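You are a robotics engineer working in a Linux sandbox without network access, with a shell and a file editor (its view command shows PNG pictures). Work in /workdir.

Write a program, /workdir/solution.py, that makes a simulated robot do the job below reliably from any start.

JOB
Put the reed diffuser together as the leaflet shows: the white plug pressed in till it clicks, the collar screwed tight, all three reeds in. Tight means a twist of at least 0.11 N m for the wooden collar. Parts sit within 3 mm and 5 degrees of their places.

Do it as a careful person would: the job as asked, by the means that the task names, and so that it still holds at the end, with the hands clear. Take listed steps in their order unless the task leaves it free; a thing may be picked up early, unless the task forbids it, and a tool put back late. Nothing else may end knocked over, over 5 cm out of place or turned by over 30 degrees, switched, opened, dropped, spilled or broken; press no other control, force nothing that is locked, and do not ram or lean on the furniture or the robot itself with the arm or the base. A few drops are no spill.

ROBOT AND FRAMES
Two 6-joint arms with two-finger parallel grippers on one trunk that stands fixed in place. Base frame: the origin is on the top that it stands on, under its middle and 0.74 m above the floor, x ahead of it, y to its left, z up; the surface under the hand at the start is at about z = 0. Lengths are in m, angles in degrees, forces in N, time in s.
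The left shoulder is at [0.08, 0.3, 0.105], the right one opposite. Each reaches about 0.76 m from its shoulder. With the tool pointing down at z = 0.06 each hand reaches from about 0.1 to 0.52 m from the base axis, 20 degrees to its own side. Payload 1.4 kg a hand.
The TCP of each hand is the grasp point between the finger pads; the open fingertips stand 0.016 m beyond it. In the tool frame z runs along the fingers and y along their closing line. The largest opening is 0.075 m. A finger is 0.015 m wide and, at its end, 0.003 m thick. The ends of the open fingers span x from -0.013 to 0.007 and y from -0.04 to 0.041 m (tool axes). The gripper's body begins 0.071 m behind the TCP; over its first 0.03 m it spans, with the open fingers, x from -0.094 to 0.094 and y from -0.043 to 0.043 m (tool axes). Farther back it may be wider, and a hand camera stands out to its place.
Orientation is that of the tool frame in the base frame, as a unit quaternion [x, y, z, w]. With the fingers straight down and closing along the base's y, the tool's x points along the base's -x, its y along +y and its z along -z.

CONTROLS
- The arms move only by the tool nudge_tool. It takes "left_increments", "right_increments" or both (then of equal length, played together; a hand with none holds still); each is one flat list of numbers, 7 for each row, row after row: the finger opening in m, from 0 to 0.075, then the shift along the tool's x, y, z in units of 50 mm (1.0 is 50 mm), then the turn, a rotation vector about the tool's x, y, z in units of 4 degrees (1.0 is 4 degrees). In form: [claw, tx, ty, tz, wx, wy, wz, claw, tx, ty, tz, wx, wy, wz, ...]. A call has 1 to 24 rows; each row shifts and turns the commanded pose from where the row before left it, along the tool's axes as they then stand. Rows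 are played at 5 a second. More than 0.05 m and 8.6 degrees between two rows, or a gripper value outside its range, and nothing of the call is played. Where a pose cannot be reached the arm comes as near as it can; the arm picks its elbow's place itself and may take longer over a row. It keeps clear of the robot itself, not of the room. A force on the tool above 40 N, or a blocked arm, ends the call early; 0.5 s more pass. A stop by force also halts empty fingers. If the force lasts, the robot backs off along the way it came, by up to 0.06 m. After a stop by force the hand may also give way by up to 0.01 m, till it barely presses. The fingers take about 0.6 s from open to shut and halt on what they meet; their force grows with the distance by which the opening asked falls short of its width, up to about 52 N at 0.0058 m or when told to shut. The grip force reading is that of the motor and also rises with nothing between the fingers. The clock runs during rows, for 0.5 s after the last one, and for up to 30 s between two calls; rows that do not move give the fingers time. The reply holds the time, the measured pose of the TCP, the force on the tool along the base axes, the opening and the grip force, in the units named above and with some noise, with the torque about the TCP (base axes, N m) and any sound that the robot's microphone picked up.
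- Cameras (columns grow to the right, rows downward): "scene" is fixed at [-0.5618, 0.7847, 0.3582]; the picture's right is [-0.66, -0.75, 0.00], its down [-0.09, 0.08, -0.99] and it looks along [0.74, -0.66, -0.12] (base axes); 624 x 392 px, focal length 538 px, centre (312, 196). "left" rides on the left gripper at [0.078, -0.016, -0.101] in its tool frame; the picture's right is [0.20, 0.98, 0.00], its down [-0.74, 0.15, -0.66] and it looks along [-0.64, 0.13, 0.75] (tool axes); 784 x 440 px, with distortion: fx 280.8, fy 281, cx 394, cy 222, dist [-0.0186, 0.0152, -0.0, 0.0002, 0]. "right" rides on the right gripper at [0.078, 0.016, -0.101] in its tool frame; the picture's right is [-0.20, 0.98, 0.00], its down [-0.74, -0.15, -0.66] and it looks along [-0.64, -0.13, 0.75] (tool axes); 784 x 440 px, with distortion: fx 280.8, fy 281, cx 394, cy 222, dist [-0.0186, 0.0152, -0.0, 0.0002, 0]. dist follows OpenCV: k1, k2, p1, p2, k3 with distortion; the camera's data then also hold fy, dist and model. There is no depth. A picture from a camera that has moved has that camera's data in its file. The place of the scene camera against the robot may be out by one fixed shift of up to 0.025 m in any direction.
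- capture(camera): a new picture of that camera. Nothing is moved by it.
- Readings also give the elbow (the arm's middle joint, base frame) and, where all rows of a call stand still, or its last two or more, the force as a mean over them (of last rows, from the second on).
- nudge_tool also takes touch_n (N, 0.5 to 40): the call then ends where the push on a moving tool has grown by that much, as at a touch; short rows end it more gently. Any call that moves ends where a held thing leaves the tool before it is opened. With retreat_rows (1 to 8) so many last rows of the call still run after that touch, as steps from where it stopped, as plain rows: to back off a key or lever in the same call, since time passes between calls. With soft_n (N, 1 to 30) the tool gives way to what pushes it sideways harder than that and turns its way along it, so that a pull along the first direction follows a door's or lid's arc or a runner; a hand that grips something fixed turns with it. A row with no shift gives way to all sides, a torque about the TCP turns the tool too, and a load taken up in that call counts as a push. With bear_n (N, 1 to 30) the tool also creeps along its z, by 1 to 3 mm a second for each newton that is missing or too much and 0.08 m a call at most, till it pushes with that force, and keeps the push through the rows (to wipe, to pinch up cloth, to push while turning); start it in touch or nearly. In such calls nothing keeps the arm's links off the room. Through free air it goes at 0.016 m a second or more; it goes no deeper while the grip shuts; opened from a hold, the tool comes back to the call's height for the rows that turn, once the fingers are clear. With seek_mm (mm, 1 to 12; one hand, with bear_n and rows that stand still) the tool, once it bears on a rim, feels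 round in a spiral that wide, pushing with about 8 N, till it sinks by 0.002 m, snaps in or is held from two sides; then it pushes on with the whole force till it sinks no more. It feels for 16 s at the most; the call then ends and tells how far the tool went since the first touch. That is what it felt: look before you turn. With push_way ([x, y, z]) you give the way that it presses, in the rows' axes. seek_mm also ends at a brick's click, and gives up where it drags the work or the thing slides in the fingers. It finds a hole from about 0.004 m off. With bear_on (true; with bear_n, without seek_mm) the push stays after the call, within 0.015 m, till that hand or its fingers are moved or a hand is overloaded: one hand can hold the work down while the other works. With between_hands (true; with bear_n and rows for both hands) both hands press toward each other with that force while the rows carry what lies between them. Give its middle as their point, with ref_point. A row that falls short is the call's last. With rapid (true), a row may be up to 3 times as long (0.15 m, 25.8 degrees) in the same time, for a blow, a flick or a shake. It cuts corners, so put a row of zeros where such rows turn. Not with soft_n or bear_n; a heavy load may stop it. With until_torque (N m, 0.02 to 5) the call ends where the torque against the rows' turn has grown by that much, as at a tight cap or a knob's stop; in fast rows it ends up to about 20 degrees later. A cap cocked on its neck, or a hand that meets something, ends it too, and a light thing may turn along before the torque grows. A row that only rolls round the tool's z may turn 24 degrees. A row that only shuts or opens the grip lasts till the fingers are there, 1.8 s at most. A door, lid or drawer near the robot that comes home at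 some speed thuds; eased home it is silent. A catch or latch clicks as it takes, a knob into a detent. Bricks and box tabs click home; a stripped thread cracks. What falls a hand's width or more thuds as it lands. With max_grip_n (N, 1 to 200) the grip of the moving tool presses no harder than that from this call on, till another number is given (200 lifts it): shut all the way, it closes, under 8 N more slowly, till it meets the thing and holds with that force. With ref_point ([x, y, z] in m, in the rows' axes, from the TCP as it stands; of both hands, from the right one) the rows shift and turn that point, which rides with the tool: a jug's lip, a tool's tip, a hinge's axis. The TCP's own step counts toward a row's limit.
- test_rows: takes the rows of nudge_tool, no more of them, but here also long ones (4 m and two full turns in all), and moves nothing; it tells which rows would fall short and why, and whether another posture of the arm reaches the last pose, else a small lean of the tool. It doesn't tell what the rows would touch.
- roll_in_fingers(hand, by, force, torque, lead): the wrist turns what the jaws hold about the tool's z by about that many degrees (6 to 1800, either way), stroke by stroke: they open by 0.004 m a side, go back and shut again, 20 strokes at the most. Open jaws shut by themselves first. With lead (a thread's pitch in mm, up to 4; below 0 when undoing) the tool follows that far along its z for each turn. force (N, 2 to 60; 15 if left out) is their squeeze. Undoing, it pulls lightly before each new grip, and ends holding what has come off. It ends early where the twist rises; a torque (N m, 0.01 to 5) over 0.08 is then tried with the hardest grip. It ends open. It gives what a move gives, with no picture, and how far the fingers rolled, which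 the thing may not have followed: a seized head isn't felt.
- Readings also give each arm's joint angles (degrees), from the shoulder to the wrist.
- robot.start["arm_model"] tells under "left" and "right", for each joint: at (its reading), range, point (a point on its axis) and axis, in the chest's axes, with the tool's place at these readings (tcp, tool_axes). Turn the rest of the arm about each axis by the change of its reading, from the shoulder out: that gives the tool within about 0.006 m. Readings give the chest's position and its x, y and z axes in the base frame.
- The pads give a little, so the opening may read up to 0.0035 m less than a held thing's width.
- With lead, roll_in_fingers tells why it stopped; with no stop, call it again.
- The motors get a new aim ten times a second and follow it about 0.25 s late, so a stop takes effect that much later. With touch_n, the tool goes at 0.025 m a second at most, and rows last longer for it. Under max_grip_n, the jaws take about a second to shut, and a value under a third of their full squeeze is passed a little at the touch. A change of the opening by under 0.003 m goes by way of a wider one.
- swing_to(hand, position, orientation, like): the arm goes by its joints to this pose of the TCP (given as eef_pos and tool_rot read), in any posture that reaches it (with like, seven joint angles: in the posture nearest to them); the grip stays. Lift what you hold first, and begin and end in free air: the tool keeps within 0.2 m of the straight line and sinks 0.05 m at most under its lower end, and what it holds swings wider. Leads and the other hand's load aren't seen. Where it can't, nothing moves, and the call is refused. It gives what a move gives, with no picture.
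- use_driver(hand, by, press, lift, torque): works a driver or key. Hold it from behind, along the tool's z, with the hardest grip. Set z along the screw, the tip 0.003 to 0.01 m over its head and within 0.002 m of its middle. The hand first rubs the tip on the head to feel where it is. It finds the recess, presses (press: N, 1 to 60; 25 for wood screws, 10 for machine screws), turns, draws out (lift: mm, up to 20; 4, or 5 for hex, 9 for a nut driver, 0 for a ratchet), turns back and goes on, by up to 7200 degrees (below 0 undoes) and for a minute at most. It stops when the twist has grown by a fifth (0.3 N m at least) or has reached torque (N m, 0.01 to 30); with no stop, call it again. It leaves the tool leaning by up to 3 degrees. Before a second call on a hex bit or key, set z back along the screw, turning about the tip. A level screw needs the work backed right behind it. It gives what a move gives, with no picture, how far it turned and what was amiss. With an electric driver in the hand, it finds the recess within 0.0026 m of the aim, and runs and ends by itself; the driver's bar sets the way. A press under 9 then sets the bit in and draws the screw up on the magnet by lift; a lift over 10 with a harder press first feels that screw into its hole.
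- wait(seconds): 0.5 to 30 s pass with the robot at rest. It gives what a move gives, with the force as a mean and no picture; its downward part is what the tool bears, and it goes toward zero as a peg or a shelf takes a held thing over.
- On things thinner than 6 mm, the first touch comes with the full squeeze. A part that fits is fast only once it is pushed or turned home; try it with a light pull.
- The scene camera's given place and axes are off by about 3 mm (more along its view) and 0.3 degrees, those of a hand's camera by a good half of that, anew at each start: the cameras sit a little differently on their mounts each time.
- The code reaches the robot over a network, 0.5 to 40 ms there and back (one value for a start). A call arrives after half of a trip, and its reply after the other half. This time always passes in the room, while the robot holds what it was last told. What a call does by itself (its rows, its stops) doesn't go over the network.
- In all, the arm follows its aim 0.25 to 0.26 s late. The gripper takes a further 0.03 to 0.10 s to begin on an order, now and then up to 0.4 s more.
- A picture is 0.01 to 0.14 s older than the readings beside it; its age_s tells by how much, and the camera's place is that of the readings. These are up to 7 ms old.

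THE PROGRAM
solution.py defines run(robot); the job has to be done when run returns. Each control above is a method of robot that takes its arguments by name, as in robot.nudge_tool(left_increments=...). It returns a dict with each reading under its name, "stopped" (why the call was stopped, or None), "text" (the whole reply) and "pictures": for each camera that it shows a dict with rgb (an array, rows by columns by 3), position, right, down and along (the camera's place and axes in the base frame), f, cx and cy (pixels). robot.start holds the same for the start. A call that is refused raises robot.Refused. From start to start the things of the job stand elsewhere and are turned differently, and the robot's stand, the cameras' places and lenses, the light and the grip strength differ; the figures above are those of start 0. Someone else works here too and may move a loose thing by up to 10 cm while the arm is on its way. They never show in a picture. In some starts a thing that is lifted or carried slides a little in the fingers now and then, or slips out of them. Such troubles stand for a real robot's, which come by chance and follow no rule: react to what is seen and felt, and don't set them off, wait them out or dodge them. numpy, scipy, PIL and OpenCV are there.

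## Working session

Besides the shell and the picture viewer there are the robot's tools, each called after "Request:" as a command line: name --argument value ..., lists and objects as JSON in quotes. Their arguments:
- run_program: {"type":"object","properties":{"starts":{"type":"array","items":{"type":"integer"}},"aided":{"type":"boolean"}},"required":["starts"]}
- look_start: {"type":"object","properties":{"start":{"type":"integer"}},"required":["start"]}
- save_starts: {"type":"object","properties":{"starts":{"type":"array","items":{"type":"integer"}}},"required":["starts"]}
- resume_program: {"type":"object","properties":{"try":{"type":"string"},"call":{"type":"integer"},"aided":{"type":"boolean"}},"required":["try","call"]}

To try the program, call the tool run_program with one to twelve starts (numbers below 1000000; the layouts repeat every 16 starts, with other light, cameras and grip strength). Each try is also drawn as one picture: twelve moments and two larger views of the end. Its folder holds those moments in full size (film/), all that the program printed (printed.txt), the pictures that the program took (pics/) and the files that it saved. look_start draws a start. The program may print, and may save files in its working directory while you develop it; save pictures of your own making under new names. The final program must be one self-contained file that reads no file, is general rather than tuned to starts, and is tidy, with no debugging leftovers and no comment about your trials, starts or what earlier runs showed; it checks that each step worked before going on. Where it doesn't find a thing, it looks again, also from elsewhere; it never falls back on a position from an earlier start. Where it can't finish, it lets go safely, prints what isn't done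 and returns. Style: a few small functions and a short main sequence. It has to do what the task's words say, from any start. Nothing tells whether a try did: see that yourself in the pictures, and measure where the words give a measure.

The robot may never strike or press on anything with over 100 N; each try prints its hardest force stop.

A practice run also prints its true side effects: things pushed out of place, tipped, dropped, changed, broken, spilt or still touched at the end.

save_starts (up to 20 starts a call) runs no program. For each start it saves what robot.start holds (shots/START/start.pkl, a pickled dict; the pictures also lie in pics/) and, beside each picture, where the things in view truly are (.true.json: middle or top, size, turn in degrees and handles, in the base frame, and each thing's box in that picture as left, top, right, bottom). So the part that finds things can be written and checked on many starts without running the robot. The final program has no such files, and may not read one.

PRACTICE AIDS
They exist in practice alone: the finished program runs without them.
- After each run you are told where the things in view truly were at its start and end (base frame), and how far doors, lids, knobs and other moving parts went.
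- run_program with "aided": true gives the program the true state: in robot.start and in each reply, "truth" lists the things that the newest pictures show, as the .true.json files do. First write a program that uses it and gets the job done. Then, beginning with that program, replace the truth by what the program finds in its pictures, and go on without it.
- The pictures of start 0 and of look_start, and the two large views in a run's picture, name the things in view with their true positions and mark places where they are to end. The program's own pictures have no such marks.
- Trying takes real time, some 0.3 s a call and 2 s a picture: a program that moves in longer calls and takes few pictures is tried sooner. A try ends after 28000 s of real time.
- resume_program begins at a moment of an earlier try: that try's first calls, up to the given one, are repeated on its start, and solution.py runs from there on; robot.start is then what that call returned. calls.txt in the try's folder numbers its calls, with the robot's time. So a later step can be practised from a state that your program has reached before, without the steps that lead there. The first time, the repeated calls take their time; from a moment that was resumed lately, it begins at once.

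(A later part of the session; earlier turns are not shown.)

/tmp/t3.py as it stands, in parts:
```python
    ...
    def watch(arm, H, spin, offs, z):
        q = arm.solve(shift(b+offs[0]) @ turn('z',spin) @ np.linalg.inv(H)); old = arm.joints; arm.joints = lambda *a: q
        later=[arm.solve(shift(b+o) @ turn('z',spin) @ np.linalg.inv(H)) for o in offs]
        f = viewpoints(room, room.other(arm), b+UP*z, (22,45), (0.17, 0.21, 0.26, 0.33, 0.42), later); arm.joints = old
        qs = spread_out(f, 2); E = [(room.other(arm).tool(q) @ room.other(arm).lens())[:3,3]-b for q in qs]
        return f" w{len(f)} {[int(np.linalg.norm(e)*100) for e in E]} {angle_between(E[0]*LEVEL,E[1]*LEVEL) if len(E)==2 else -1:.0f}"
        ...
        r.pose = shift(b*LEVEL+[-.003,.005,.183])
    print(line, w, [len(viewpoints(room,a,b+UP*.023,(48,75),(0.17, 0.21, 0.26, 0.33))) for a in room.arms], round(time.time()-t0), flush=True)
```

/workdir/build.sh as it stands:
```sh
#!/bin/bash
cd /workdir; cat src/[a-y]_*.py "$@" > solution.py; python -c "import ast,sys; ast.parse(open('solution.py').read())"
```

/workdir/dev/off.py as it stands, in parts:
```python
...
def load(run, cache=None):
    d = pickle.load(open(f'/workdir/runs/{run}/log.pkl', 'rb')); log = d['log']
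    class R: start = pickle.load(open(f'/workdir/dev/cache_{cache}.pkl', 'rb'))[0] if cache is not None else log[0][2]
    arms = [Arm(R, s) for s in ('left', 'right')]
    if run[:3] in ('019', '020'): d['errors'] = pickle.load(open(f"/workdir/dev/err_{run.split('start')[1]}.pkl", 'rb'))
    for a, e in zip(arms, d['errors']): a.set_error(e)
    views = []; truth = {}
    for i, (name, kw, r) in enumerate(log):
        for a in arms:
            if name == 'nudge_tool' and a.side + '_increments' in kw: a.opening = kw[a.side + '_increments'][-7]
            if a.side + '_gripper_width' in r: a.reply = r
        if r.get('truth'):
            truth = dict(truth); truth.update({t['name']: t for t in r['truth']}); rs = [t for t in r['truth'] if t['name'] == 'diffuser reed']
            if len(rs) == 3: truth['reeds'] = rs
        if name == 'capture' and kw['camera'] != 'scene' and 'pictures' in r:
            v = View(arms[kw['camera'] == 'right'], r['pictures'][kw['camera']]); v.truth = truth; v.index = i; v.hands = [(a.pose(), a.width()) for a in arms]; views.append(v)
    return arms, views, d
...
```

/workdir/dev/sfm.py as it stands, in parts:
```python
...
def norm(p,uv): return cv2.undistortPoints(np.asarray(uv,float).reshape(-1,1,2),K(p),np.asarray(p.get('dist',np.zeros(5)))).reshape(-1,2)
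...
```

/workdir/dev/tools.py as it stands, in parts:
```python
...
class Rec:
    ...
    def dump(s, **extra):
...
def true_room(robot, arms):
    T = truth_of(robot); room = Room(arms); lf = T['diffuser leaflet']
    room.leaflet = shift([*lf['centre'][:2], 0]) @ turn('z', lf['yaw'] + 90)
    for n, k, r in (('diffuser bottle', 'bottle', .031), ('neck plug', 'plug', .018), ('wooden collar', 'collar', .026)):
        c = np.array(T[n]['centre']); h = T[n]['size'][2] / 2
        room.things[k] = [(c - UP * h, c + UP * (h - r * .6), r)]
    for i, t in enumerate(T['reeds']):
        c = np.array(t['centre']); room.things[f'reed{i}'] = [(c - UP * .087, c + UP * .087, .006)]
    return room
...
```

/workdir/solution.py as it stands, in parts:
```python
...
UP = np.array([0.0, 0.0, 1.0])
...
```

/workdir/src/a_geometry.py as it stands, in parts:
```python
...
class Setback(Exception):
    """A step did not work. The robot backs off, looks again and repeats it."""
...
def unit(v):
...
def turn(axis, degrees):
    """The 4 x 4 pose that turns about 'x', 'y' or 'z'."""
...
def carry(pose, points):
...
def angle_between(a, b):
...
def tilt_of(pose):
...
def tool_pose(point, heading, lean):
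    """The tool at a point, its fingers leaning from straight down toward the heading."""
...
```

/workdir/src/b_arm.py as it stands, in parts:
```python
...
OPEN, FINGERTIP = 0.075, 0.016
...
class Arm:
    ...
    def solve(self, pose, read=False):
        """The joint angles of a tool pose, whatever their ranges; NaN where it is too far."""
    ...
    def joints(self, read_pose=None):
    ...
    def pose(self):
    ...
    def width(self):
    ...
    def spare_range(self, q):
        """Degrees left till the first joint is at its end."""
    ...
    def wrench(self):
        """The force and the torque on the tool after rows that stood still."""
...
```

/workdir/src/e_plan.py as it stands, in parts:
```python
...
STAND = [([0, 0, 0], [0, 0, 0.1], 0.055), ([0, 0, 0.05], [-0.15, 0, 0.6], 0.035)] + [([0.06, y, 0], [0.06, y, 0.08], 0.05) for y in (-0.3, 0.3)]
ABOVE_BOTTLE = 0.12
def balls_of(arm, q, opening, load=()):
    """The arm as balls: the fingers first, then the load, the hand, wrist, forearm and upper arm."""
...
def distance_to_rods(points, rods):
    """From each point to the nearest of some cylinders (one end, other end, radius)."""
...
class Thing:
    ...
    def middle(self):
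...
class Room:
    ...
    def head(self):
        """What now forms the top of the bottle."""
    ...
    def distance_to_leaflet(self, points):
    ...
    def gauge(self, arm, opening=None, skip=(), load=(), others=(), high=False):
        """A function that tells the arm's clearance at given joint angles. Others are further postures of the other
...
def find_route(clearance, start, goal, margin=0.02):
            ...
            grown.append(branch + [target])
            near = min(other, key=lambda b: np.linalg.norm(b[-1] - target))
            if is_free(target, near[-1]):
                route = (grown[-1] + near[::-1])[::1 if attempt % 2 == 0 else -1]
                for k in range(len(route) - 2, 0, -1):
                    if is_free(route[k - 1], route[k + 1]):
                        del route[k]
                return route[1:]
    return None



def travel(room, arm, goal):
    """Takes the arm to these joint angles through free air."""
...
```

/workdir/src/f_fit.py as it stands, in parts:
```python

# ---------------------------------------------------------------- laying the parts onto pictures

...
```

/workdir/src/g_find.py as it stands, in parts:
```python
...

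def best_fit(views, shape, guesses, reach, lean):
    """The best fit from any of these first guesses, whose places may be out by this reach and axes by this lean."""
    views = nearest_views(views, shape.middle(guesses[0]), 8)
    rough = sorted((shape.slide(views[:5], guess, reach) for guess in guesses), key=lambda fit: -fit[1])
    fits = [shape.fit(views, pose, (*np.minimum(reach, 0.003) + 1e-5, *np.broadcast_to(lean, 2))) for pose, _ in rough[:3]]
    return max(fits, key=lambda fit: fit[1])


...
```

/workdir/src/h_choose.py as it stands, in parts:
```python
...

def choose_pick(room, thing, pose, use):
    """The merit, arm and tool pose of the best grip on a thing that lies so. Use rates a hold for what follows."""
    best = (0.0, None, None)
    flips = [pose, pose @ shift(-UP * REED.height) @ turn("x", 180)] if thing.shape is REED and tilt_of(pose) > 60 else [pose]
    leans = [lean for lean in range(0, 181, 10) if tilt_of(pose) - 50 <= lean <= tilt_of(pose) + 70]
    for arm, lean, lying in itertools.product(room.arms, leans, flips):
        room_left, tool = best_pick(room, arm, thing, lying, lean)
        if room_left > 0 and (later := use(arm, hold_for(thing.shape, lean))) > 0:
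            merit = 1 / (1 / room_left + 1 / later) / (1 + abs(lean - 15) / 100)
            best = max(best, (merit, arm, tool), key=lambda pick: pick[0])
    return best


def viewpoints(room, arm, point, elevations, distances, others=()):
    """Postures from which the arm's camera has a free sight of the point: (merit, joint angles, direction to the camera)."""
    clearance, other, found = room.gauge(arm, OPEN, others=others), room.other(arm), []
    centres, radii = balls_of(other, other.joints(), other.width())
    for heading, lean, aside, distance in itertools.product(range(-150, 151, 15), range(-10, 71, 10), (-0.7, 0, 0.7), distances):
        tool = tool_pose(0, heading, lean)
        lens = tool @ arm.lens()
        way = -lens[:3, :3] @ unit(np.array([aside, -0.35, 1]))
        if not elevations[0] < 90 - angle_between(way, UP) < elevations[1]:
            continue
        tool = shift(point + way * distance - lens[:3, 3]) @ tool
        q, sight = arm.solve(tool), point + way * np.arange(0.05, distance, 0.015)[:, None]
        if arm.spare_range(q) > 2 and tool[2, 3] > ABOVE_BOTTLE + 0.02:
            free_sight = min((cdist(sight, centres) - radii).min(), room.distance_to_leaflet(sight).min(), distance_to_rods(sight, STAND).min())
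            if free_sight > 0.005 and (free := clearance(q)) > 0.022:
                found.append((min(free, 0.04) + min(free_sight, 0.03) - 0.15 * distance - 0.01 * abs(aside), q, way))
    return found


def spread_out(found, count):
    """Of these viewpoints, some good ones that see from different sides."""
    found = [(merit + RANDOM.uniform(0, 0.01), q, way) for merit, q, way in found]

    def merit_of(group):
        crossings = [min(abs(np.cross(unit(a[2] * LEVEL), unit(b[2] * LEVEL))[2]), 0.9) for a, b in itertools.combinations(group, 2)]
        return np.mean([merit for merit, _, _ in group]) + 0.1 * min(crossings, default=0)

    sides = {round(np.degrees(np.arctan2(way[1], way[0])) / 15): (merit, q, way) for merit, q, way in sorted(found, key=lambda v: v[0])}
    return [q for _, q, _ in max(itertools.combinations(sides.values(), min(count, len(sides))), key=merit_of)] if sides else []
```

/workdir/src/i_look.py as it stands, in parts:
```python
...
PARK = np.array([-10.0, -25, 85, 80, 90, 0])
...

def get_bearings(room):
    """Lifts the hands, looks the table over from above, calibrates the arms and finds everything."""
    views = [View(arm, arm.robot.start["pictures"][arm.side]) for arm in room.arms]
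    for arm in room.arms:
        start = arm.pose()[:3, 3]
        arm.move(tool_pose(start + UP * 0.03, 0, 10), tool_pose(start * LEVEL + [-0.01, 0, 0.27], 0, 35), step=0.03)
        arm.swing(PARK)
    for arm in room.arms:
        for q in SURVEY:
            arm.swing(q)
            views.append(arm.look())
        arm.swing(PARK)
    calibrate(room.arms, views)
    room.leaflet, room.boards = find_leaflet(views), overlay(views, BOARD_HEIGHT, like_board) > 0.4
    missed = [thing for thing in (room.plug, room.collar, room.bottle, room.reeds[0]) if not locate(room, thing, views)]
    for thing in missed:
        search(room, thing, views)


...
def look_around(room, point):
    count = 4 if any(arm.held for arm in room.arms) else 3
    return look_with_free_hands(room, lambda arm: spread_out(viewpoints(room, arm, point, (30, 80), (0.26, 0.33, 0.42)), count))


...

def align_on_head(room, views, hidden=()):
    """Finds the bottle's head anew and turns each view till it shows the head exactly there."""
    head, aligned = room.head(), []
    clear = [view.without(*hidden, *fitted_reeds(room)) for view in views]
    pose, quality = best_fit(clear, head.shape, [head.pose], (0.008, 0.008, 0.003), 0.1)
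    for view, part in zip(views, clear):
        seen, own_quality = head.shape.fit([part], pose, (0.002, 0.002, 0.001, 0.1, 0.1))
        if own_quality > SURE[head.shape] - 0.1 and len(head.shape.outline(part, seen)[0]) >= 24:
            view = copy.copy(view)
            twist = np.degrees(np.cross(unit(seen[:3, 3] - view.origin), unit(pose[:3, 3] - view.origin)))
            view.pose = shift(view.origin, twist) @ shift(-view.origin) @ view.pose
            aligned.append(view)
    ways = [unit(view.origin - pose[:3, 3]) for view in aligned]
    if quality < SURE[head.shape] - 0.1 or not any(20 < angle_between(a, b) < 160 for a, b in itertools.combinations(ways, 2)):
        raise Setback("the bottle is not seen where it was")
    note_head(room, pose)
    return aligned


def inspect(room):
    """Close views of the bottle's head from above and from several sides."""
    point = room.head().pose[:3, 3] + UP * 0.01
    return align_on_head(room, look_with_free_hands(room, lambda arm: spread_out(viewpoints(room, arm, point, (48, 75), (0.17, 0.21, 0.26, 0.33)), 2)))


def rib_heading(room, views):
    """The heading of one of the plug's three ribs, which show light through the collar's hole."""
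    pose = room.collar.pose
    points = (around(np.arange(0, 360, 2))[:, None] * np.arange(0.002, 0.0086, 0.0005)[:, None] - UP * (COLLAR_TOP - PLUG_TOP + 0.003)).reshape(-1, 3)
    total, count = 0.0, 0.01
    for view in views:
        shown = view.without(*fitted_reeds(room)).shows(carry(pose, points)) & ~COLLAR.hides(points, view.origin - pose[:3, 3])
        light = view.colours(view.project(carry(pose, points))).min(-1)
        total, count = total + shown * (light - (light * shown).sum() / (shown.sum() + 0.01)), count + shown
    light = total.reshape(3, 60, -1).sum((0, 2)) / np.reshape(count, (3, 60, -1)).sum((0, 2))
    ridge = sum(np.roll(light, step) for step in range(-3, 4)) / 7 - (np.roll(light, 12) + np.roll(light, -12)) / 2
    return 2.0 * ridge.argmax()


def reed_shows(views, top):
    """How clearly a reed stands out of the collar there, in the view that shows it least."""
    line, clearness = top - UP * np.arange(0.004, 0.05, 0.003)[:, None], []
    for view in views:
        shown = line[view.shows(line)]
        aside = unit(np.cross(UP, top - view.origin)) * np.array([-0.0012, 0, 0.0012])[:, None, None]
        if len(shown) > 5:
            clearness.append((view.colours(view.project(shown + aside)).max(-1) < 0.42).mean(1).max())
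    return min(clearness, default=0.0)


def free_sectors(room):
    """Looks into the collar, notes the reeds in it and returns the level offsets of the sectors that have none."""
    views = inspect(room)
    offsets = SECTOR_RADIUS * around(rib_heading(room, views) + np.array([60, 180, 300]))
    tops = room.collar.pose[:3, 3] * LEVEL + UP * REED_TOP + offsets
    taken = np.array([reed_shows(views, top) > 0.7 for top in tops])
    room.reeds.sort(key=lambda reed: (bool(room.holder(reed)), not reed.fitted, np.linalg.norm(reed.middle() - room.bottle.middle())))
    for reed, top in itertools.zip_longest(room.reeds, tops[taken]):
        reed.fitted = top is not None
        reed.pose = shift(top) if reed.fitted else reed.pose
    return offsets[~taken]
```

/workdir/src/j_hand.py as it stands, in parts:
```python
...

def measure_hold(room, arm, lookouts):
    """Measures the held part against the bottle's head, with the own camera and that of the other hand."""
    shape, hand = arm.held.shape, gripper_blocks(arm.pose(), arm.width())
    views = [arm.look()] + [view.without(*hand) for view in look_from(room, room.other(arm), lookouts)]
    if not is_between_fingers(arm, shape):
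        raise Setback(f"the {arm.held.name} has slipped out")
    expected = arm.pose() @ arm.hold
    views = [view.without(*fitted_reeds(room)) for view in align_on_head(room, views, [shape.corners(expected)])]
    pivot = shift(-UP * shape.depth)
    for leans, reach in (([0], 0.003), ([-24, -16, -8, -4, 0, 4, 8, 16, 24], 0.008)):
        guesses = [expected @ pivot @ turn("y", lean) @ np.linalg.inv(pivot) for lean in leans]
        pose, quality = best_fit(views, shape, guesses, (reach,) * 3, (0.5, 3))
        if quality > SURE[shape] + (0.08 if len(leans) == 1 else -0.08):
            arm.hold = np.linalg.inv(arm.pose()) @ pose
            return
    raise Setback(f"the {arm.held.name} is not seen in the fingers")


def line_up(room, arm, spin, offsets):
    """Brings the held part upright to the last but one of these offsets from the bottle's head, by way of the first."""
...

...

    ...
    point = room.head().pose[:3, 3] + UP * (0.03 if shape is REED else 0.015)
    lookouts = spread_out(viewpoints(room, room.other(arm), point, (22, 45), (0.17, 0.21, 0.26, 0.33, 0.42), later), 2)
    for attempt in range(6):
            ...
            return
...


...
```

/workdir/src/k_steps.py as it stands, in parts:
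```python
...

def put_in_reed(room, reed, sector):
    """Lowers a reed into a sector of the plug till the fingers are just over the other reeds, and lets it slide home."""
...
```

```bash
cd /workdir && python - <<'E'
import re
p='src/h_choose.py'; s=open(p).read()
i=s.index('def viewpoints('); j=s.index('def spread_out(')
s=s[:i]+'''def viewpoints(room, arm, point, elevations, nearest=0.15, others=()):
    """Postures from which the arm's camera has a free sight of the point: (merit, joint angles, direction to the camera)."""
    clearance, other, found = room.gauge(arm, OPEN, others=others), room.other(arm), []
    centres, radii = balls_of(other, other.joints(), other.width())
    for heading, lean, roll, aside, distance in RANDOM.uniform([-180, 0, -110, -1.1, nearest], [180, 85, 110, 1.1, 0.48], (12000, 5)):
        tool = tool_pose(0, heading, lean) @ turn("z", roll)
        lens, ray = tool @ arm.lens(), unit(np.array([aside, -0.35, 1]))
        way = -lens[:3, :3] @ ray
        tool[:3, 3] = point + way * distance - lens[:3, 3]
        if not (elevations[0] < np.degrees(np.arcsin(way[2])) < elevations[1] and tool[2, 3] > ABOVE_BOTTLE + 0.02):
            continue
        q, sight = arm.solve(tool), point + way * np.arange(0.05, distance, 0.015)[:, None]
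        if arm.spare_range(q) > 2:
            free_sight = min((cdist(sight, centres) - radii).min(), room.distance_to_leaflet(sight).min(), distance_to_rods(sight, STAND).min())
            if free_sight > 0.005 and (free := clearance(q)) > 0.022:
                found.append((min(free, 0.04) + min(free_sight, 0.03) - 0.25 * distance - abs(q - PARK).sum() * 4e-5, q, way))
    return found


'''+s[j:]
s=s.replace('''    found = [(merit + RANDOM.uniform(0, 0.01), q, way) for merit, q, way in found]

''','')
s=s.replace('''see from different sides."""
    def''','''see from different sides."""
    def''')
open(p,'w').write(s)
p='src/i_look.py'; s=open(p).read()
s=s.replace("(30, 80), (0.26, 0.33, 0.42))","(30, 80), 0.26)").replace("(48, 75), (0.17, 0.21, 0.26, 0.33))","(48, 75))")
open(p,'w').write(s)
p='src/j_hand.py'; s=open(p).read()
s=s.replace("(22, 45), (0.17, 0.21, 0.26, 0.33, 0.42), later)","(20, 48), others=later)")
open(p,'w').write(s)
s=open('/tmp/t3.py').read()
s=s.replace("(22,45), (0.17, 0.21, 0.26, 0.33, 0.42), later)","(20,48), others=later)").replace("(48,75),(0.17, 0.21, 0.26, 0.33))","(48,75))")
open('/tmp/t3.py','w').write(s)
E
export OMP_NUM_THREADS=1; (timeout 570 python /tmp/t3.py 0 > /tmp/o0.txt 2>&1 &  timeout 570 python /tmp/t3.py 1 > /tmp/o1.txt 2>&1; wait); cat /tmp/o0.txt /tmp/o1.txt | sort -n
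```

```text
 0 L0.000 B0.6 [ 0.25 -0.04] | P r30 9.0 w123 [29, 25] 85 | C l20 9.7 w37 [28, 28] 77 | S r20 150.0 | R l40 8.2 | R l50 7.0 | R l60 6.6  w90 [22, 26] 62 [230, 213] 48
 1 L0.000 B0.4 [0.27 0.02] | P l20 9.7 w137 [28, 31] 64 | C l30 8.8 w54 [29, 29] 95 | S l30 150.0 | R l40 8.2 | R l40 7.1 | R l50 6.9  w148 [22, 26] 62 [206, 161] 48
 2 L0.002 B0.6 [ 0.2  -0.02] | P l20 9.8 w54 [37, 23] 78 | C l10 9.7 w42 [27, 30] 92 | S l20 150.0 | R l40 8.2 | R l50 6.8 | R l50 6.8  w87 [23, 20] 55 [217, 190] 38
 3 L0.002 B0.8 [0.42 0.12] | P l20 9.7 w155 [29, 30] 91 | C l20 9.7 w131 [27, 33] 73 | S l30 127.5 | R l40 8.2 | R l40 7.2 | R l50 6.9  w241 [25, 26] 87 [160, 82] 37
 4 L0.000 B0.9 [0.32 0.06] | P l20 9.2 w170 [26, 28] 63 | C r40 4.1 w221 [21, 23] 64 | S l20 150.0 | R l30 8.9 | R l40 7.2 | R l40 7.1  w162 [25, 30] 67 [211, 142] 43
 5 L0.002 B0.5 [ 0.36 -0.01] | P l30 8.9 w193 [24, 28] 77 | C l20 9.7 w132 [33, 31] 83 | S l40 135.0 | R l40 8.2 | R l40 6.9 | R l50 6.8  w149 [26, 29] 62 [148, 174] 45
 6 L0.002 B0.4 [0.39 0.09] | P l40 8.2 w190 [28, 21] 64 | C l30 8.8 w116 [33, 32] 70 | S l20 142.5 | R l40 8.2 | R l40 7.2 | R l40 7.2  w182 [29, 21] 66 [207, 104] 31
 7 L0.000 B0.8 [ 0.31 -0.09] | P l30 7.5 w56 [32, 31] 94 | C r20 9.7 w237 [27, 30] 66 | S r20 120.0 | R l50 7.6 | R l60 6.6 | R r50 6.1  w150 [23, 27] 64 [136, 178] 29
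 8 L0.002 B0.7 [ 0.09 -0.06] | P l30 5.3 w21 [27, 26] 78 | C l20 9.8 w16 [28, 26] 70 | S r20 142.5 | R l40 8.2 | R l50 5.9 | R l70 5.5  w60 [29, 18] 77 [177, 175] 47
 9 L0.002 B0.7 [0.2  0.04] | P l20 9.8 w100 [30, 26] 69 | C l20 9.7 w54 [27, 34] 95 | S l20 150.0 | R l40 8.2 | R l50 6.7 | R l50 6.7  w112 [19, 24] 59 [222, 176] 51
10 L0.000 B0.2 [ 0.26 -0.05] | P l20 9.7 w63 [29, 30] 67 | C l20 8.9 w41 [36, 30] 76 | S r10 150.0 | R l40 8.2 | R l50 6.9 | R l70 5.9  w89 [26, 24] 82 [172, 218] 47
11 L0.000 B1.0 [0.29 0.04] | P l20 7.3 w125 [31, 24] 78 | C r20 9.7 w110 [26, 32] 68 | S l20 135.0 | R l40 8.2 | R l40 7.1 | R l50 6.8  w161 [29, 25] 80 [177, 174] 47
12 L0.000 B1.1 [0.13 0.15] | P r20 9.7 w3 [25, 26] 21 | C l10 9.2 w84 [32, 36] 92 | S l10 112.5 | R r40 8.1 | R l50 6.2 | R l50 6.1  w224 [25, 21] 60 [163, 127] 49
13 L0.000 B0.0 [ 0.19 -0.19] | P l30 8.9 w7 [27, 24] 70 | C l30 8.6 w1 [30] -1 | S l40 120.0 | R l50 7.6 | R l70 5.9 | R r40 5.6  w190 [27, 26] 61 [98, 155] 45
14 L0.000 B0.9 [0.13 0.05] | P l20 8.2 w94 [31, 28] 77 | C l20 9.6 w56 [25, 26] 98 | S l10 150.0 | R l40 8.2 | R l40 6.6 | R l50 6.4  w160 [21, 25] 62 [188, 195] 46
15 L0.002 B0.6 [ 0.24 -0.32] | P r20 9.5 w145 [31, 30] 76 | C r30 4.0 w136 [30, 32] 75 | S r20 120.0 | R r50 7.5 | R r40 6.7 | R r40 6.7  w158 [31, 30] 96 [14, 157] 41
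```

```bash
cd /workdir && python - <<'E'
p='src/h_choose.py'; s=open(p).read()
s=s.replace('''            merit = 1 / (1 / room_left + 1 / later) / (1 + abs(lean - 15) / 100)
''','''            room_to_watch = min(np.linalg.norm((room.other(arm).foot[:3, 3] - room.bottle.middle()) * LEVEL) / 0.28, 1)
            merit = room_to_watch / (1 / room_left + 1 / later) / (1 + abs(lean - 15) / 100)
''')
open(p,'w').write(s)
p='src/e_plan.py'; s=open(p).read()
s=s.replace('''    return None



def travel''','''    return None


def travel''')
open(p,'w').write(s)
E
cat > dev/z_dev.py <<'E'


# ================= dev instrumentation
import pickle, time, glob, traceback
np.set_printoptions(precision=4, suppress=True, linewidth=200)
G = globals(); DEV = {}
class Rec:
    def __init__(s, robot):
        s.robot, s.start, s.Refused, s.log, s.truth, s.t = robot, robot.start, robot.Refused, [('start', {}, robot.start)], {}, 0
    def __getattr__(s, name):
        def call(**kw):
            r = getattr(s.robot, name)(**kw); s.t = r.get('t', s.t)
            lean = dict(r)
            if 'pictures' in r: lean['pictures'] = {k: {a: b for a, b in p.items() if a != 'rgb'} for k, p in r['pictures'].items()}
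            s.log.append((name, kw, lean))
            if name == 'capture' and r.get('truth'):
                s.truth.update({t['name']: t for t in r['truth']}); s.truth['reeds'] = [t for t in r['truth'] if t['name'] == 'diffuser reed']
            if r.get('heard'): say('  HEARD', r['heard'])
            if r.get('stopped'): say('  STOPPED', r['stopped'])
            return r
        return call
def say(*a):
    r = DEV['robot']; print(f'[{len(r.log) - 1} {r.t:.0f}s]', *a, flush=True)
def mm(v): return np.round(np.asarray(v) * 1000, 1).tolist()
def hook(name, after=None, before=None):
    f = G[name]
    def g(*a, **k):
        if before: before(*a, **k)
        out = f(*a, **k)
        if after: after(out, *a, **k)
        return out
    g.__name__ = name; G[name] = g
NAMES = {'plug': 'neck plug', 'collar': 'wooden collar', 'bottle': 'diffuser bottle'}
def off_truth(thing, pose):
    T = DEV['robot'].truth
    if not T or pose is None: return ''
    mid = thing.shape.middle(pose) - (UP * .05 if thing.name == 'bottle' else 0)
    cs = T.get('reeds') if thing.name == 'reed' else [T[NAMES[thing.name]]] if NAMES[thing.name] in T else []
    if not cs: return ''
    t = min(cs, key=lambda t: np.linalg.norm(mid - t['centre']))
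    return f"err {mm(mid - t['centre'])} true tilt {t['tilt']}"
def snapshot(room, tag):
    rec = DEV['robot']
    for a in room.arms: a.robot = None
    shapes = [t.shape for t in room.things]
    state = dict(arms=[{k: v for k, v in a.__dict__.items() if k not in ('robot', 'held', 'reply')} for a in room.arms], held=[room.things.index(a.held) if a.held else None for a in room.arms],
                 things=[{k: v for k, v in t.__dict__.items() if k != 'shape'} for t in [room.bottle, room.plug, room.collar, *room.reeds]],
                 room={k: v for k, v in room.__dict__.items() if k in ('leaflet', 'sockets', 'boards')}, tag=tag, t=rec.t, call=len(rec.log) - 1 + DEV.get('base', 0))
    for a in room.arms: a.robot = rec
    DEV.setdefault('snaps', []).append(copy.deepcopy(state))
    say('== ' + tag, 'call', state['call'])
Q = []
hook('best_fit', lambda out, views, shape, *a, **k: Q.append(round(float(out[1]), 2)))
def qs(): out = list(Q); Q.clear(); return out
hook('choose_pick', lambda out, room, thing, pose, *a: say('pick', thing.name, out[1] and out[1].side, out[1] and round(angle_between(-out[2][:3, 2], pose[:3, 2])), round(out[0] * 1000, 1)))
hook('locate', lambda out, room, thing, views: say('locate', thing.name, len(views), out, qs(), [(mm(t.middle()), round(tilt_of(t.pose)), off_truth(t, t.pose)) for t in (room.reeds if thing.name == 'reed' else [thing]) if t.pose is not None]))
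hook('sight', lambda out, arm, thing: say(' sight', qs(), 'moved', mm(thing.pose[:3, 3] - DEV['was']), off_truth(thing, thing.pose)), lambda arm, thing: DEV.update(was=thing.pose[:3, 3].copy()))
hook('grip', lambda out, arm, thing, *a: say(' grip', arm.width(), mm(out[:3, 3])))
def after_hold(out, room, arm, *a):
    now = arm.pose() @ arm.hold
    say(' hold', qs(), 'tip-head', mm(carry(now, -UP * arm.held.shape.height) - room.head().pose[:3, 3]), 'tilt', round(tilt_of(now), 1), 'H', mm(arm.hold[:3, 3]), 'part', off_truth(arm.held, now), 'head', off_truth(room.head(), room.head().pose))
hook('measure_hold', after_hold)
hook('align_on_head', lambda out, room, views, *a: say(' aligned', len(out), 'of', len(views), [int(np.linalg.norm(v.origin - room.head().pose[:3, 3]) * 100) for v in out], mm(room.head().pose[:3, 3])))
hook('sink', lambda out, arm, hold, force, *a: say(' sink', force, mm(out), arm.wrench()[:3]))
hook('stroke', lambda out, arm, hold, *a: say(' stroke', np.round(out, 2).tolist(), 'F', arm.wrench().round(2), 'top', mm((arm.pose() @ hold)[:3, 3])))
hook('free_sectors', lambda out, room: say('free', qs(), mm(out)))
hook('rib_heading', lambda out, room, views: say(' ribs', out, DEV['robot'].truth.get('neck plug', {}).get('yaw')))
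hook('reed_shows', lambda out, *a: say(' shows', round(float(out), 2)))
hook('insist', None, lambda room, step, *a: snapshot(room, step.__name__))
hook('put_in_reed', None, lambda room, *a: snapshot(room, 'put_in_reed'))
_Room = Room
class Room(_Room):
    def __init__(s, robot):
        _Room.__init__(s, robot); DEV['room'] = s
_Setback_init = Setback.__init__
def _sb(s, *a):
    _Setback_init(s, *a); say('SETBACK', *a, qs())
Setback.__init__ = _sb
_run, _bearings, _insist = run, get_bearings, insist
def run(robot):
    rec = DEV['robot'] = Rec(robot); t0 = time.time()
    if robot.start['t'] > 1:
        for f in sorted(glob.glob('/workdir/runs/*/snaps.pkl'), reverse=True):
            start, snaps = pickle.load(open(f, 'rb'))
            hit = [s for s in snaps if abs(s['t'] - robot.start['t']) < .05]
            if hit: break
        state = hit[0]; rec.start = start; DEV['base'] = state['call']; print('resumed from', f, state['tag'])
        def restore(room):
            now = rec.wait(seconds=.5)
            for t, d in zip(room.things, state['things']): t.__dict__.update(d)
            for a, d, h in zip(room.arms, state['arms'], state['held']): a.__dict__.update(d); a.reply = now; a.held = None if h is None else room.things[h]
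            room.__dict__.update(state['room'])
        def insist2(room, step, *a):
            if DEV.get('go') or step.__name__.startswith(state['tag']):
                DEV['go'] = True; return _insist(room, step, *a)
        G['get_bearings'], G['insist'] = restore, insist2
    try: _run(rec)
    except Exception: print(traceback.format_exc()[-1500:])
    finally:
        pickle.dump(dict(log=rec.log, errors=[a.error for a in DEV['room'].arms]), open('log.pkl', 'wb'))
        pickle.dump((rec.start, DEV.get('snaps', [])), open('snaps.pkl', 'wb'))
        say('end; real', round(time.time() - t0))
E
./build.sh dev/z_dev.py && echo ok
```

```text
ok
```

Request:
run_program --starts '[9]' --aided true

```text
start 9: the program ran to its end; ended at 832 s after 515 calls; force stops 0; side effects: reed bottle is still touched; reed plug is still touched; picture: runs/021_start9/film.png
truly, at the start (base frame, m): diffuser bottle middle [0.199, 0.036, 0.05], turned 112.0 degrees; diffuser reed middle [0.285, -0.108, 0.097], turned -91.0 degrees; diffuser reed middle [0.318, -0.159, 0.097], turned -91.0 degrees; diffuser reed middle [0.352, -0.21, 0.097], turned -91.0 degrees; neck plug middle [0.319, 0.079, 0.01], turned 81.0 degrees; wooden collar middle [0.403, 0.006, 0.015], turned 14.0 degrees; collar board middle [0.297, 0.192, 0.005], turned -89.0 degrees; reed board middle [0.317, -0.158, 0.02], turned -91.0 degrees; diffuser leaflet middle [0.581, 0.024, 0.133], turned -90.0 degrees
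truly, at the end (base frame, m): diffuser bottle middle [0.2, 0.026, 0.05], turned 114.0 degrees; diffuser reed middle [0.285, -0.108, 0.097], turned -91.0 degrees; diffuser reed middle [0.318, -0.159, 0.097], turned -91.0 degrees; diffuser reed middle [0.352, -0.21, 0.097], turned -91.0 degrees; neck plug middle [0.2, 0.026, 0.101], turned 16.0 degrees; wooden collar middle [0.403, 0.006, 0.015], turned 14.0 degrees; collar board middle [0.297, 0.192, 0.005], turned -89.0 degrees; reed board middle [0.317, -0.158, 0.02], turned -91.0 degrees; diffuser leaflet middle [0.581, 0.024, 0.133], turned -90.0 degrees
  hold [0.46, 0.61, 0.68] tip-head [0.2, -0.4, 22.1] tilt 4.4 H [-0.1, 0.2, 5.8] part err [-0.4, 2.0, -0.2] true tilt 4 head err [-0.7, 1.6, -0.3] true tilt 0
[401 631s]  aligned 3 of 3 [15, 26, 34] [199.0, 30.7, 99.6]
[401 631s]  hold [0.42, 0.67, 0.67] tip-head [0.0, 0.3, 24.1] tilt 1.6 H [0.1, 0.3, 5.5] part err [0.1, 1.8, 0.6] true tilt 1 head err [-1.0, 1.7, -0.4] true tilt 0
[404 637s]  sink 6 110.5 [-0.14  1.38  7.85]
[406 642s]  sink 14 109.5 [-0.37  2.74 15.67]
[408 646s]  sink 24 105.5 [-0.6   5.05 24.39]
[408 646s] SETBACK the plug did not click in []
fit_plug: the plug did not click in
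[426 685s] locate bottle 4 True [0.49] [([199.9, 29.3, 100.5], 0, 'err [-0.1, 1.3, 0.5] true tilt 0')]
[435 702s]  aligned 3 of 3 [15, 29, 32] [199.4, 30.1, 99.6]
[435 702s]  hold [0.57, 0.68, 0.72] tip-head [1.7, 1.1, 16.2] tilt 0.4 H [-0.0, -0.3, 5.5] part err [0.2, 2.1, 0.9] true tilt 1 head err [-0.6, 2.1, -0.4] true tilt 0
[447 714s]  aligned 3 of 3 [15, 32, 28] [199.1, 29.8, 100.1]
[447 714s]  hold [0.71, 0.68, 0.68] tip-head [-0.0, -0.2, 23.3] tilt 1.0 H [-0.3, 0.2, 5.3] part err [-0.9, 1.4, 0.4] true tilt 1 head err [-0.9, 1.8, 0.1] true tilt 0
[452 725s]  sink 6 110.5 [0.02 0.95 7.96]
[454 729s]  sink 14 109.6 [-0.42  2.26 15.63]
[456 734s]  sink 24 105.5 [-0.78  4.01 24.62]
[456 734s] SETBACK the plug did not click in []
fit_plug: the plug did not click in
[474 772s] locate bottle 4 True [0.44] [([200.1, 28.9, 100.0], 0, 'err [0.1, 1.9, -0.0] true tilt 0')]
[483 790s]  aligned 3 of 3 [15, 29, 33] [199.6, 28.6, 99.7]
[483 790s]  hold [0.48, 0.65, 0.68] tip-head [1.0, 2.4, 16.5] tilt 2.5 H [-0.7, -0.2, 5.2] part err [-0.4, 1.6, 1.2] true tilt 2 head err [-0.4, 1.6, -0.3] true tilt 0
[495 802s]  aligned 3 of 3 [15, 33, 28] [198.8, 28.5, 99.8]
[495 802s]  hold [0.5, 0.72] tip-head [0.2, 0.8, 24.0] tilt 0.5 H [-0.2, -0.3, 5.2] part err [-1.0, 1.2, -0.2] true tilt 1 head err [-1.2, 1.5, -0.2] true tilt 0
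[507 815s]  aligned 3 of 3 [15, 28, 32] [199.3, 28.7, 99.5]
[507 815s]  hold [0.56, 0.74] tip-head [-0.3, 0.3, 24.0] tilt 1.8 H [-0.0, -0.2, 5.3] part err [-0.9, 1.7, 0.5] true tilt 1 head err [-0.7, 1.7, -0.5] true tilt 0
[511 823s]  sink 6 110.6 [0.04 0.55 8.09]
[513 828s]  sink 14 109.9 [ 0.05  1.1  15.03]
[515 832s]  sink 24 105.8 [-0.88  5.17 24.57]
[515 832s] SETBACK the plug did not click in []
fit_plug: the plug did not click in
Not done: fit_plug, check_plug, fit_collar, tighten_collar, put_in_reeds, as it failed too often.
[515 832s] end; real 1893
```

```bash
cd /workdir && head -40 runs/021_start9/printed.txt | cut -c1-260; cat dev/x5.py dev/x6.py | head -60
```

```text
[60 72s] locate plug 20 True [0.83] [([319.3, 79.2, 9.7], 2, 'err [0.3, 0.2, -0.3] true tilt 0')]
[60 72s] locate collar 20 True [0.91] [([403.1, 5.7, 14.2], 0, 'err [0.1, -0.3, -0.8] true tilt 0')]
[60 72s] locate bottle 20 True [0.54] [([199.2, 37.8, 100.1], 0, 'err [0.2, 1.8, 0.1] true tilt 0')]
[60 72s] locate reed 20 True [0.89, 0.87, 0.84, 0.21, 0.2] [([317.0, -158.6, 96.2], 1, 'err [-1.0, 0.4, -0.8] true tilt 1'), ([283.3, -107.6, 95.5], 1, 'err [-1.7, 0.4, -1.5] true tilt 1'), ([350.5, -209.4, 95.7], 1, 'err [-1.5, 0.6, -1.3] true tilt 1')]
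[60 72s] == fit_plug call 60
[60 72s] pick plug left 20 9.8
[63 106s]  sight [0.87] moved [1.6, 0.5, -0.7] err [1.9, 0.7, -1.0] true tilt 0
[69 111s]  sight [0.83] moved [0.7, -0.5, -0.5] err [2.6, 0.2, -1.6] true tilt 0
[75 116s]  sight [0.75] moved [0.9, -0.7, -0.4] err [3.6, -0.6, -2.0] true tilt 0
[76 118s]  grip 0.0286 [-2.0, 0.0, 9.1]
[86 135s]  aligned 3 of 3 [16, 26, 31] [198.4, 37.7, 99.9]
[86 135s]  hold [0.54, 0.6, 0.65] tip-head [0.7, 3.4, 27.3] tilt 2.6 H [-0.1, -0.8, 5.3] part err [-0.9, 1.6, 1.1] true tilt 2 head err [-0.6, 1.7, -0.1] true tilt 0
[98 147s]  aligned 3 of 3 [15, 31, 26] [198.7, 38.0, 99.9]
[98 147s]  hold [0.48, 0.66, 0.66] tip-head [0.3, -0.3, 24.3] tilt 0.3 H [0.1, -0.6, 5.2] part err [0.0, 1.8, 1.2] true tilt 0 head err [-0.3, 2.0, -0.1] true tilt 0
[101 154s]  sink 6 110.9 [0.2  0.   8.08]
[103 158s]  sink 14 110.0 [-0.95  3.55 15.54]
[105 162s]  sink 24 106.3 [-0.81  5.33 24.31]
[105 162s] SETBACK the plug did not click in []
fit_plug: the plug did not click in
[123 199s] locate bottle 4 True [0.51] [([199.3, 36.4, 100.3], 0, 'err [0.3, 1.4, 0.3] true tilt 0')]
[132 217s]  aligned 3 of 3 [15, 29, 32] [199.6, 36.5, 99.4]
[132 217s]  hold [0.56, 0.69, 0.69] tip-head [0.3, 0.3, 16.2] tilt 1.1 H [-0.1, -0.1, 5.7] part err [0.8, 1.6, 0.7] true tilt 1 head err [0.6, 1.5, -0.6] true tilt 0
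[144 229s]  aligned 3 of 3 [15, 32, 29] [198.7, 36.8, 100.0]
[144 229s]  hold [0.55, 0.72] tip-head [1.2, 0.9, 24.2] tilt 2.0 H [0.0, -0.5, 5.0] part err [-0.2, 2.4, 0.2] true tilt 1 head err [-0.3, 1.8, 0.0] true tilt 0
[156 241s]  aligned 3 of 3 [15, 29, 32] [198.8, 36.7, 100.0]
[156 241s]  hold [0.54, 0.69, 0.69] tip-head [0.3, 0.7, 23.9] tilt 1.2 H [-0.2, -0.7, 5.1] part err [0.1, 2.2, 0.9] true tilt 0 head err [-0.2, 1.7, -0.0] true tilt 0
[159 248s]  sink 6 110.8 [-0.87  1.6   7.93]
[161 252s]  sink 14 109.7 [-1.32  2.91 15.46]
[163 256s]  sink 24 106.1 [-1.27  4.62 24.41]
[163 256s] SETBACK the plug did not click in []
fit_plug: the plug did not click in
[181 293s] locate bottle 4 True [0.45] [([199.5, 35.3, 100.2], 0, 'err [-0.5, 2.3, 0.2] true tilt 0')]
[190 312s]  aligned 3 of 3 [15, 24, 27] [199.5, 34.5, 100.2]
[190 312s]  hold [0.58, 0.62, 0.63] tip-head [1.7, 1.0, 14.8] tilt 0.8 H [-1.1, 0.2, 5.3] part err [0.2, 0.6, 1.1] true tilt 1 head err [-0.5, 1.5, 0.2] true tilt 0
[203 327s]  aligned 3 of 3 [15, 28, 25] [199.2, 35.7, 99.9]
[203 327s]  hold [0.53, 0.66, 0.69] tip-head [0.1, 1.0, 24.2] tilt 3.9 H [0.1, -0.2, 5.0] part err [-0.7, 2.0, 1.1] true tilt 2 head err [-0.8, 2.7, -0.1] true tilt 0
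[215 340s]  aligned 3 of 3 [15, 25, 28] [199.1, 35.3, 100.1]
[215 340s]  hold [0.43, 0.73] tip-head [0.2, 0.2, 22.9] tilt 0.2 H [0.2, 0.4, 5.2] part err [0.3, 1.6, 1.0] true tilt 1 head err [-0.9, 2.3, 0.1] true tilt 0
[218 346s]  sink 6 110.3 [-0.29  0.98  7.94]
[220 350s]  sink 14 109.7 [-1.26  3.45 15.68]
def run(robot):
    robot, arms = begin(robot, 9); L, R = arms
    room = true_room(robot, arms); T = truth_of(robot); off = np.array([.007, .003, 0])
    try:
        c = np.array([*T['wooden collar']['centre'][:2], .029]) + off
        b = np.array([.2075, .039, .108])
        L.opening = 0.06; L.play([], still=3); L.move(shift(UP * .03) @ L.pose()); resync(L)
        v = L.look(); P, q = fit_shape([v], PLUG, shift(b), (.004, .004, .001, .5, .5)); print('plug', P[:3, 2:].T.ravel(), q)
        L.opening = 0.07
        travel(room, L, tool_pose(c + UP * 0.035, -35, 14)); v = L.look()
        C, q = fit_shape([v], COLLAR, shift(c), (.004, .004, .001, .5, .5)); print('collar', C[:3, 3], q)
        G = tool_pose(C[:3, 3] - UP * 0.004, -35, 14); L.move(G, step=.01); settle(L, G); H = np.linalg.inv(G) @ C
        L.opening = 0.0; L.play([], still=5, max_grip_n=30); state(L, 'shut')
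        L.move(tool_pose([.38, .02, .15], -35, 14))
        G = tool_pose(P[:3, 3] + UP * 0.035, -10, 14); print(L.move(G)); state(L)
        v = peek(L, .043); tr(robot, 'wooden collar', 'diffuser bottle')
        C, q = fit_shape([v], COLLAR, v.tool @ H); H = np.linalg.inv(v.tool) @ C; print('in hand', H[:3, 2:].T.ravel(), q, C[:3, 2:].T.ravel())
        G = shift(P[:3, 3] + UP * .032 - C[:3, 3]) @ v.tool; L.move(G); settle(L, G); state(L); v = peek(L, .043); tr(robot, 'wooden collar', 'diffuser bottle')
        for f in (3, 3, 6):
            s = L.play([], still=8, bear_n=f, push_way=down(L)); state(L, f'bear {f}'); peek(L, .043); tr(robot, 'wooden collar', 'diffuser bottle')
        for k in range(3):
            print(spin(L, P[:3, 3], 30, bear_n=6, push_way=down(L), until_torque=.3)); state(L, 'roll'); peek(L, .043); tr(robot, 'wooden collar', 'diffuser bottle')
    finally:
        robot.dump(errors=[a.error for a in arms])
def run(robot):
    robot, arms = begin(robot, 9); L, R = arms
    try:
        L.opening = 0.055; L.play([], still=3); resync(L)
        top = np.array([.207, .0385, .119])
        for k in range(12):
            L.opening = 0.055
            G = tool_pose(top - UP * .004, 20, 0); L.move(G, step=.02); resync(L)
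            v = L.look(); C, q = fit_shape([v], COLLAR, shift(top), (.002, .002, .002, 2, 2)); top = C[:3, 3]; print('C', (top * 1000).round(1), round(q, 2), end=''); tr(robot, 'wooden collar', 'diffuser bottle')
            settle(L, tool_pose(top - UP * .004, 20, 0))
            L.opening = 0.0; L.play([], still=2, max_grip_n=30)
            s = spin(L, top, 120, step=8, bear_n=10, until_torque=.15); r = L.reply
            print(s, r['left_moment'], r['left_contact_force'], r.get('heard'), np.degrees(np.arctan2(*-L.pose()[1::-1, 0])).round(1))
            if s: break
            L.opening = 0.055; L.play([], still=1); resync(L)
        peek(L, .043); tr(robot, 'wooden collar', 'diffuser bottle'); print(r['text'][:900])
    finally:
        robot.dump(errors=[a.error for a in arms])
```

View /workdir/runs/021_start9/film.png

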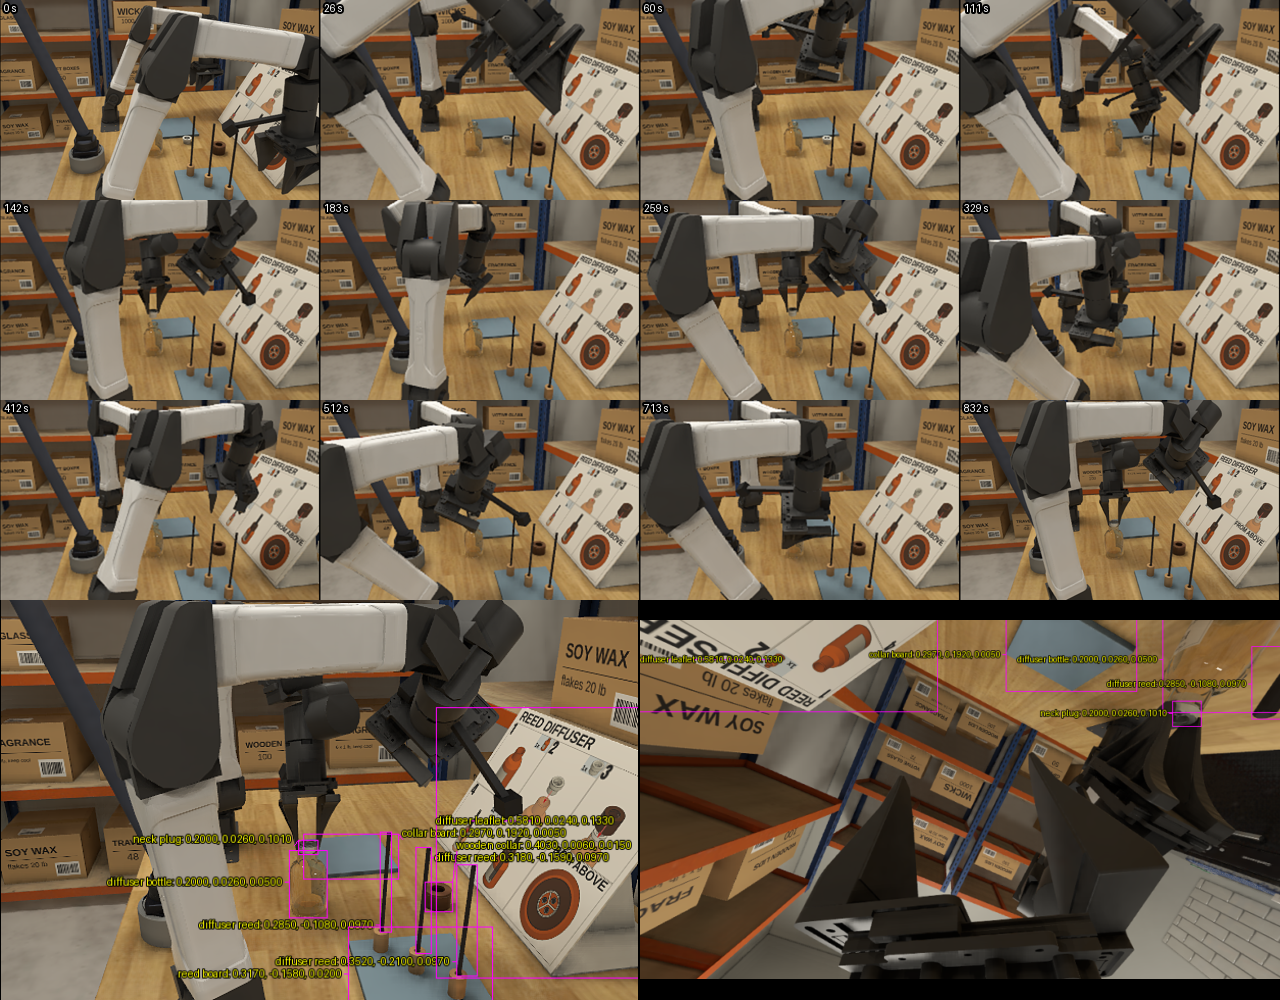

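```bash
cd /workdir && for d in runs/019_* runs/020_* runs/021*; do echo $d $(stat -c %y $d/pics/000_left.png | cut -c12-19) $(stat -c %y $d/log.pkl | cut -c12-19) $(stat -c %y $d/film.png | cut -c12-19); done; ls runs/021_start9/pics | sed -n 1,60p | tr '\n' ' '; grep -n capture runs/021_start9/calls.txt | head -30 | tr '\n' ' '; nproc; ps aux | head -20
```

```text
runs/019_start0 00:00:00 17:36:43 00:00:00
runs/019_start1 00:00:00 17:36:39 00:00:00
runs/019_start10 00:00:00 17:36:13 00:00:00
runs/019_start11 00:00:00 17:35:14 00:00:00
runs/019_start12 00:00:00 17:35:24 00:00:00
runs/019_start2 00:00:00 17:35:26 00:00:00
runs/019_start3 00:00:00 17:36:16 00:00:00
runs/019_start4 00:00:00 17:36:40 00:00:00
runs/019_start5 00:00:00 17:36:09 00:00:00
runs/019_start6 00:00:00 17:36:43 00:00:00
runs/019_start7 00:00:00 17:36:10 00:00:00
runs/019_start8 00:00:00 17:35:24 00:00:00
runs/020_start13 00:00:00 17:40:50 00:00:00
runs/020_start14 00:00:00 17:40:48 00:00:00
runs/020_start15 00:00:00 17:40:46 00:00:00
runs/020_start9 00:00:00 17:40:43 00:00:00
runs/021_start9 00:00:00 18:56:55 00:00:00
000_left.json 000_left.png 000_right.json 000_right.png 000_scene.json 000_scene.png 008_left.json 008_left.png 012_left.json 012_left.png 015_left.json 015_left.png 019_left.json 019_left.png 022_left.json 022_left.png 026_left.json 026_left.png 029_left.json 029_left.png 033_left.json 033_left.png 037_left.json 037_left.png 042_right.json 042_right.png 045_right.json 045_right.png 049_right.json 049_right.png 052_right.json 052_right.png 056_right.json 056_right.png 060_right.json 060_right.png 063_right.json 063_right.png 067_right.json 067_right.png 070_right.json 070_right.png 076_left.json 076_left.png 083_left.json 083_left.png 089_left.json 089_left.png 096_left.json 096_left.png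 099_right.json 099_right.png 103_right.json 103_right.png 109_left.json 109_left.png 113_right.json 113_right.png 116_right.json 116_right.png 7:7 10.6 s capture 10:10 12.8 s capture 13:13 16.1 s capture 16:16 19.0 s capture 19:19 22.9 s capture 22:22 27.2 s capture 25:25 29.7 s capture 28:28 32.8 s capture 31:31 37.1 s capture 35:35 43.6 s capture 38:38 45.9 s capture 41:41 49.2 s capture 44:44 52.0 s capture 47:47 55.9 s capture 50:50 60.3 s capture 53:53 62.8 s capture 56:56 65.9 s capture 59:59 70.2 s capture 63:63 106.0 s capture 69:69 111.3 s capture 75:75 116.1 s capture 80:80 126.8 s capture 83:83 130.3 s capture 86:86 135.3 s capture 92:92 140.3 s capture 95:95 142.1 s capture 98:98 147.2 s capture 113:113 183.9 s capture 116:116 187.4 s capture 119:119 190.3 s capture 2
USER       PID %CPU %MEM    VSZ   RSS TTY      STAT START   TIME COMMAND
root         1  0.4  0.3  67504 12976 ?        S<Ll 15:50   0:50 /process_api --firecracker-init --addr 0.0.0.0:2024 --max-ws-buffer-size 32768 --block-local-connections --log-vsock-port 5002 --control-vsock-port 5001 --listen-vsock-port 2024 --tcp-readiness-only --auth-required
root         2  0.0  0.0      0     0 ?        S    15:50   0:00 [kthreadd]
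root         3  0.0  0.0      0     0 ?        S    15:50   0:00 [pool_workqueue_release]
root         4  0.0  0.0      0     0 ?        I<   15:50   0:00 [kworker/R-rcu_gp]
root         5  0.0  0.0      0     0 ?        I<   15:50   0:00 [kworker/R-sync_wq]
root         6  0.0  0.0      0     0 ?        I<   15:50   0:00 [kworker/R-kvfree_rcu_reclaim]
root         7  0.0  0.0      0     0 ?        I<   15:50   0:00 [kworker/R-slub_flushwq]
root         8  0.0  0.0      0     0 ?        I<   15:50   0:00 [kworker/R-netns]
root        10  0.0  0.0      0     0 ?        I<   15:50   0:00 [kworker/0:0H-events_highpri]
root        13  0.0  0.0      0     0 ?        I<   15:50   0:00 [kworker/R-mm_percpu_wq]
root        14  0.0  0.0      0     0 ?        S    15:50   0:00 [ksoftirqd/0]
root        15  0.0  0.0      0     0 ?        I    15:50   0:01 [rcu_preempt]
root        16  0.0  0.0      0     0 ?        S    15:50   0:00 [rcu_exp_par_gp_kthread_worker/0]
root        17  0.0  0.0      0     0 ?        S    15:50   0:00 [rcu_exp_gp_kthread_worker]
root        18  0.0  0.0      0     0 ?        S    15:50   0:00 [migration/0]
root        19  0.0  0.0      0     0 ?        I<   15:50   0:00 [kworker/R-vmap_drain]
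root        20  0.0  0.0      0     0 ?        I<   15:50   0:00 [kworker/R-vmap_drain_helpers]
root        21  0.0  0.0      0     0 ?        S    15:50   0:00 [cpuhp/0]
root        22  0.0  0.0      0     0 ?        S    15:50   0:00 [cpuhp/1]
```

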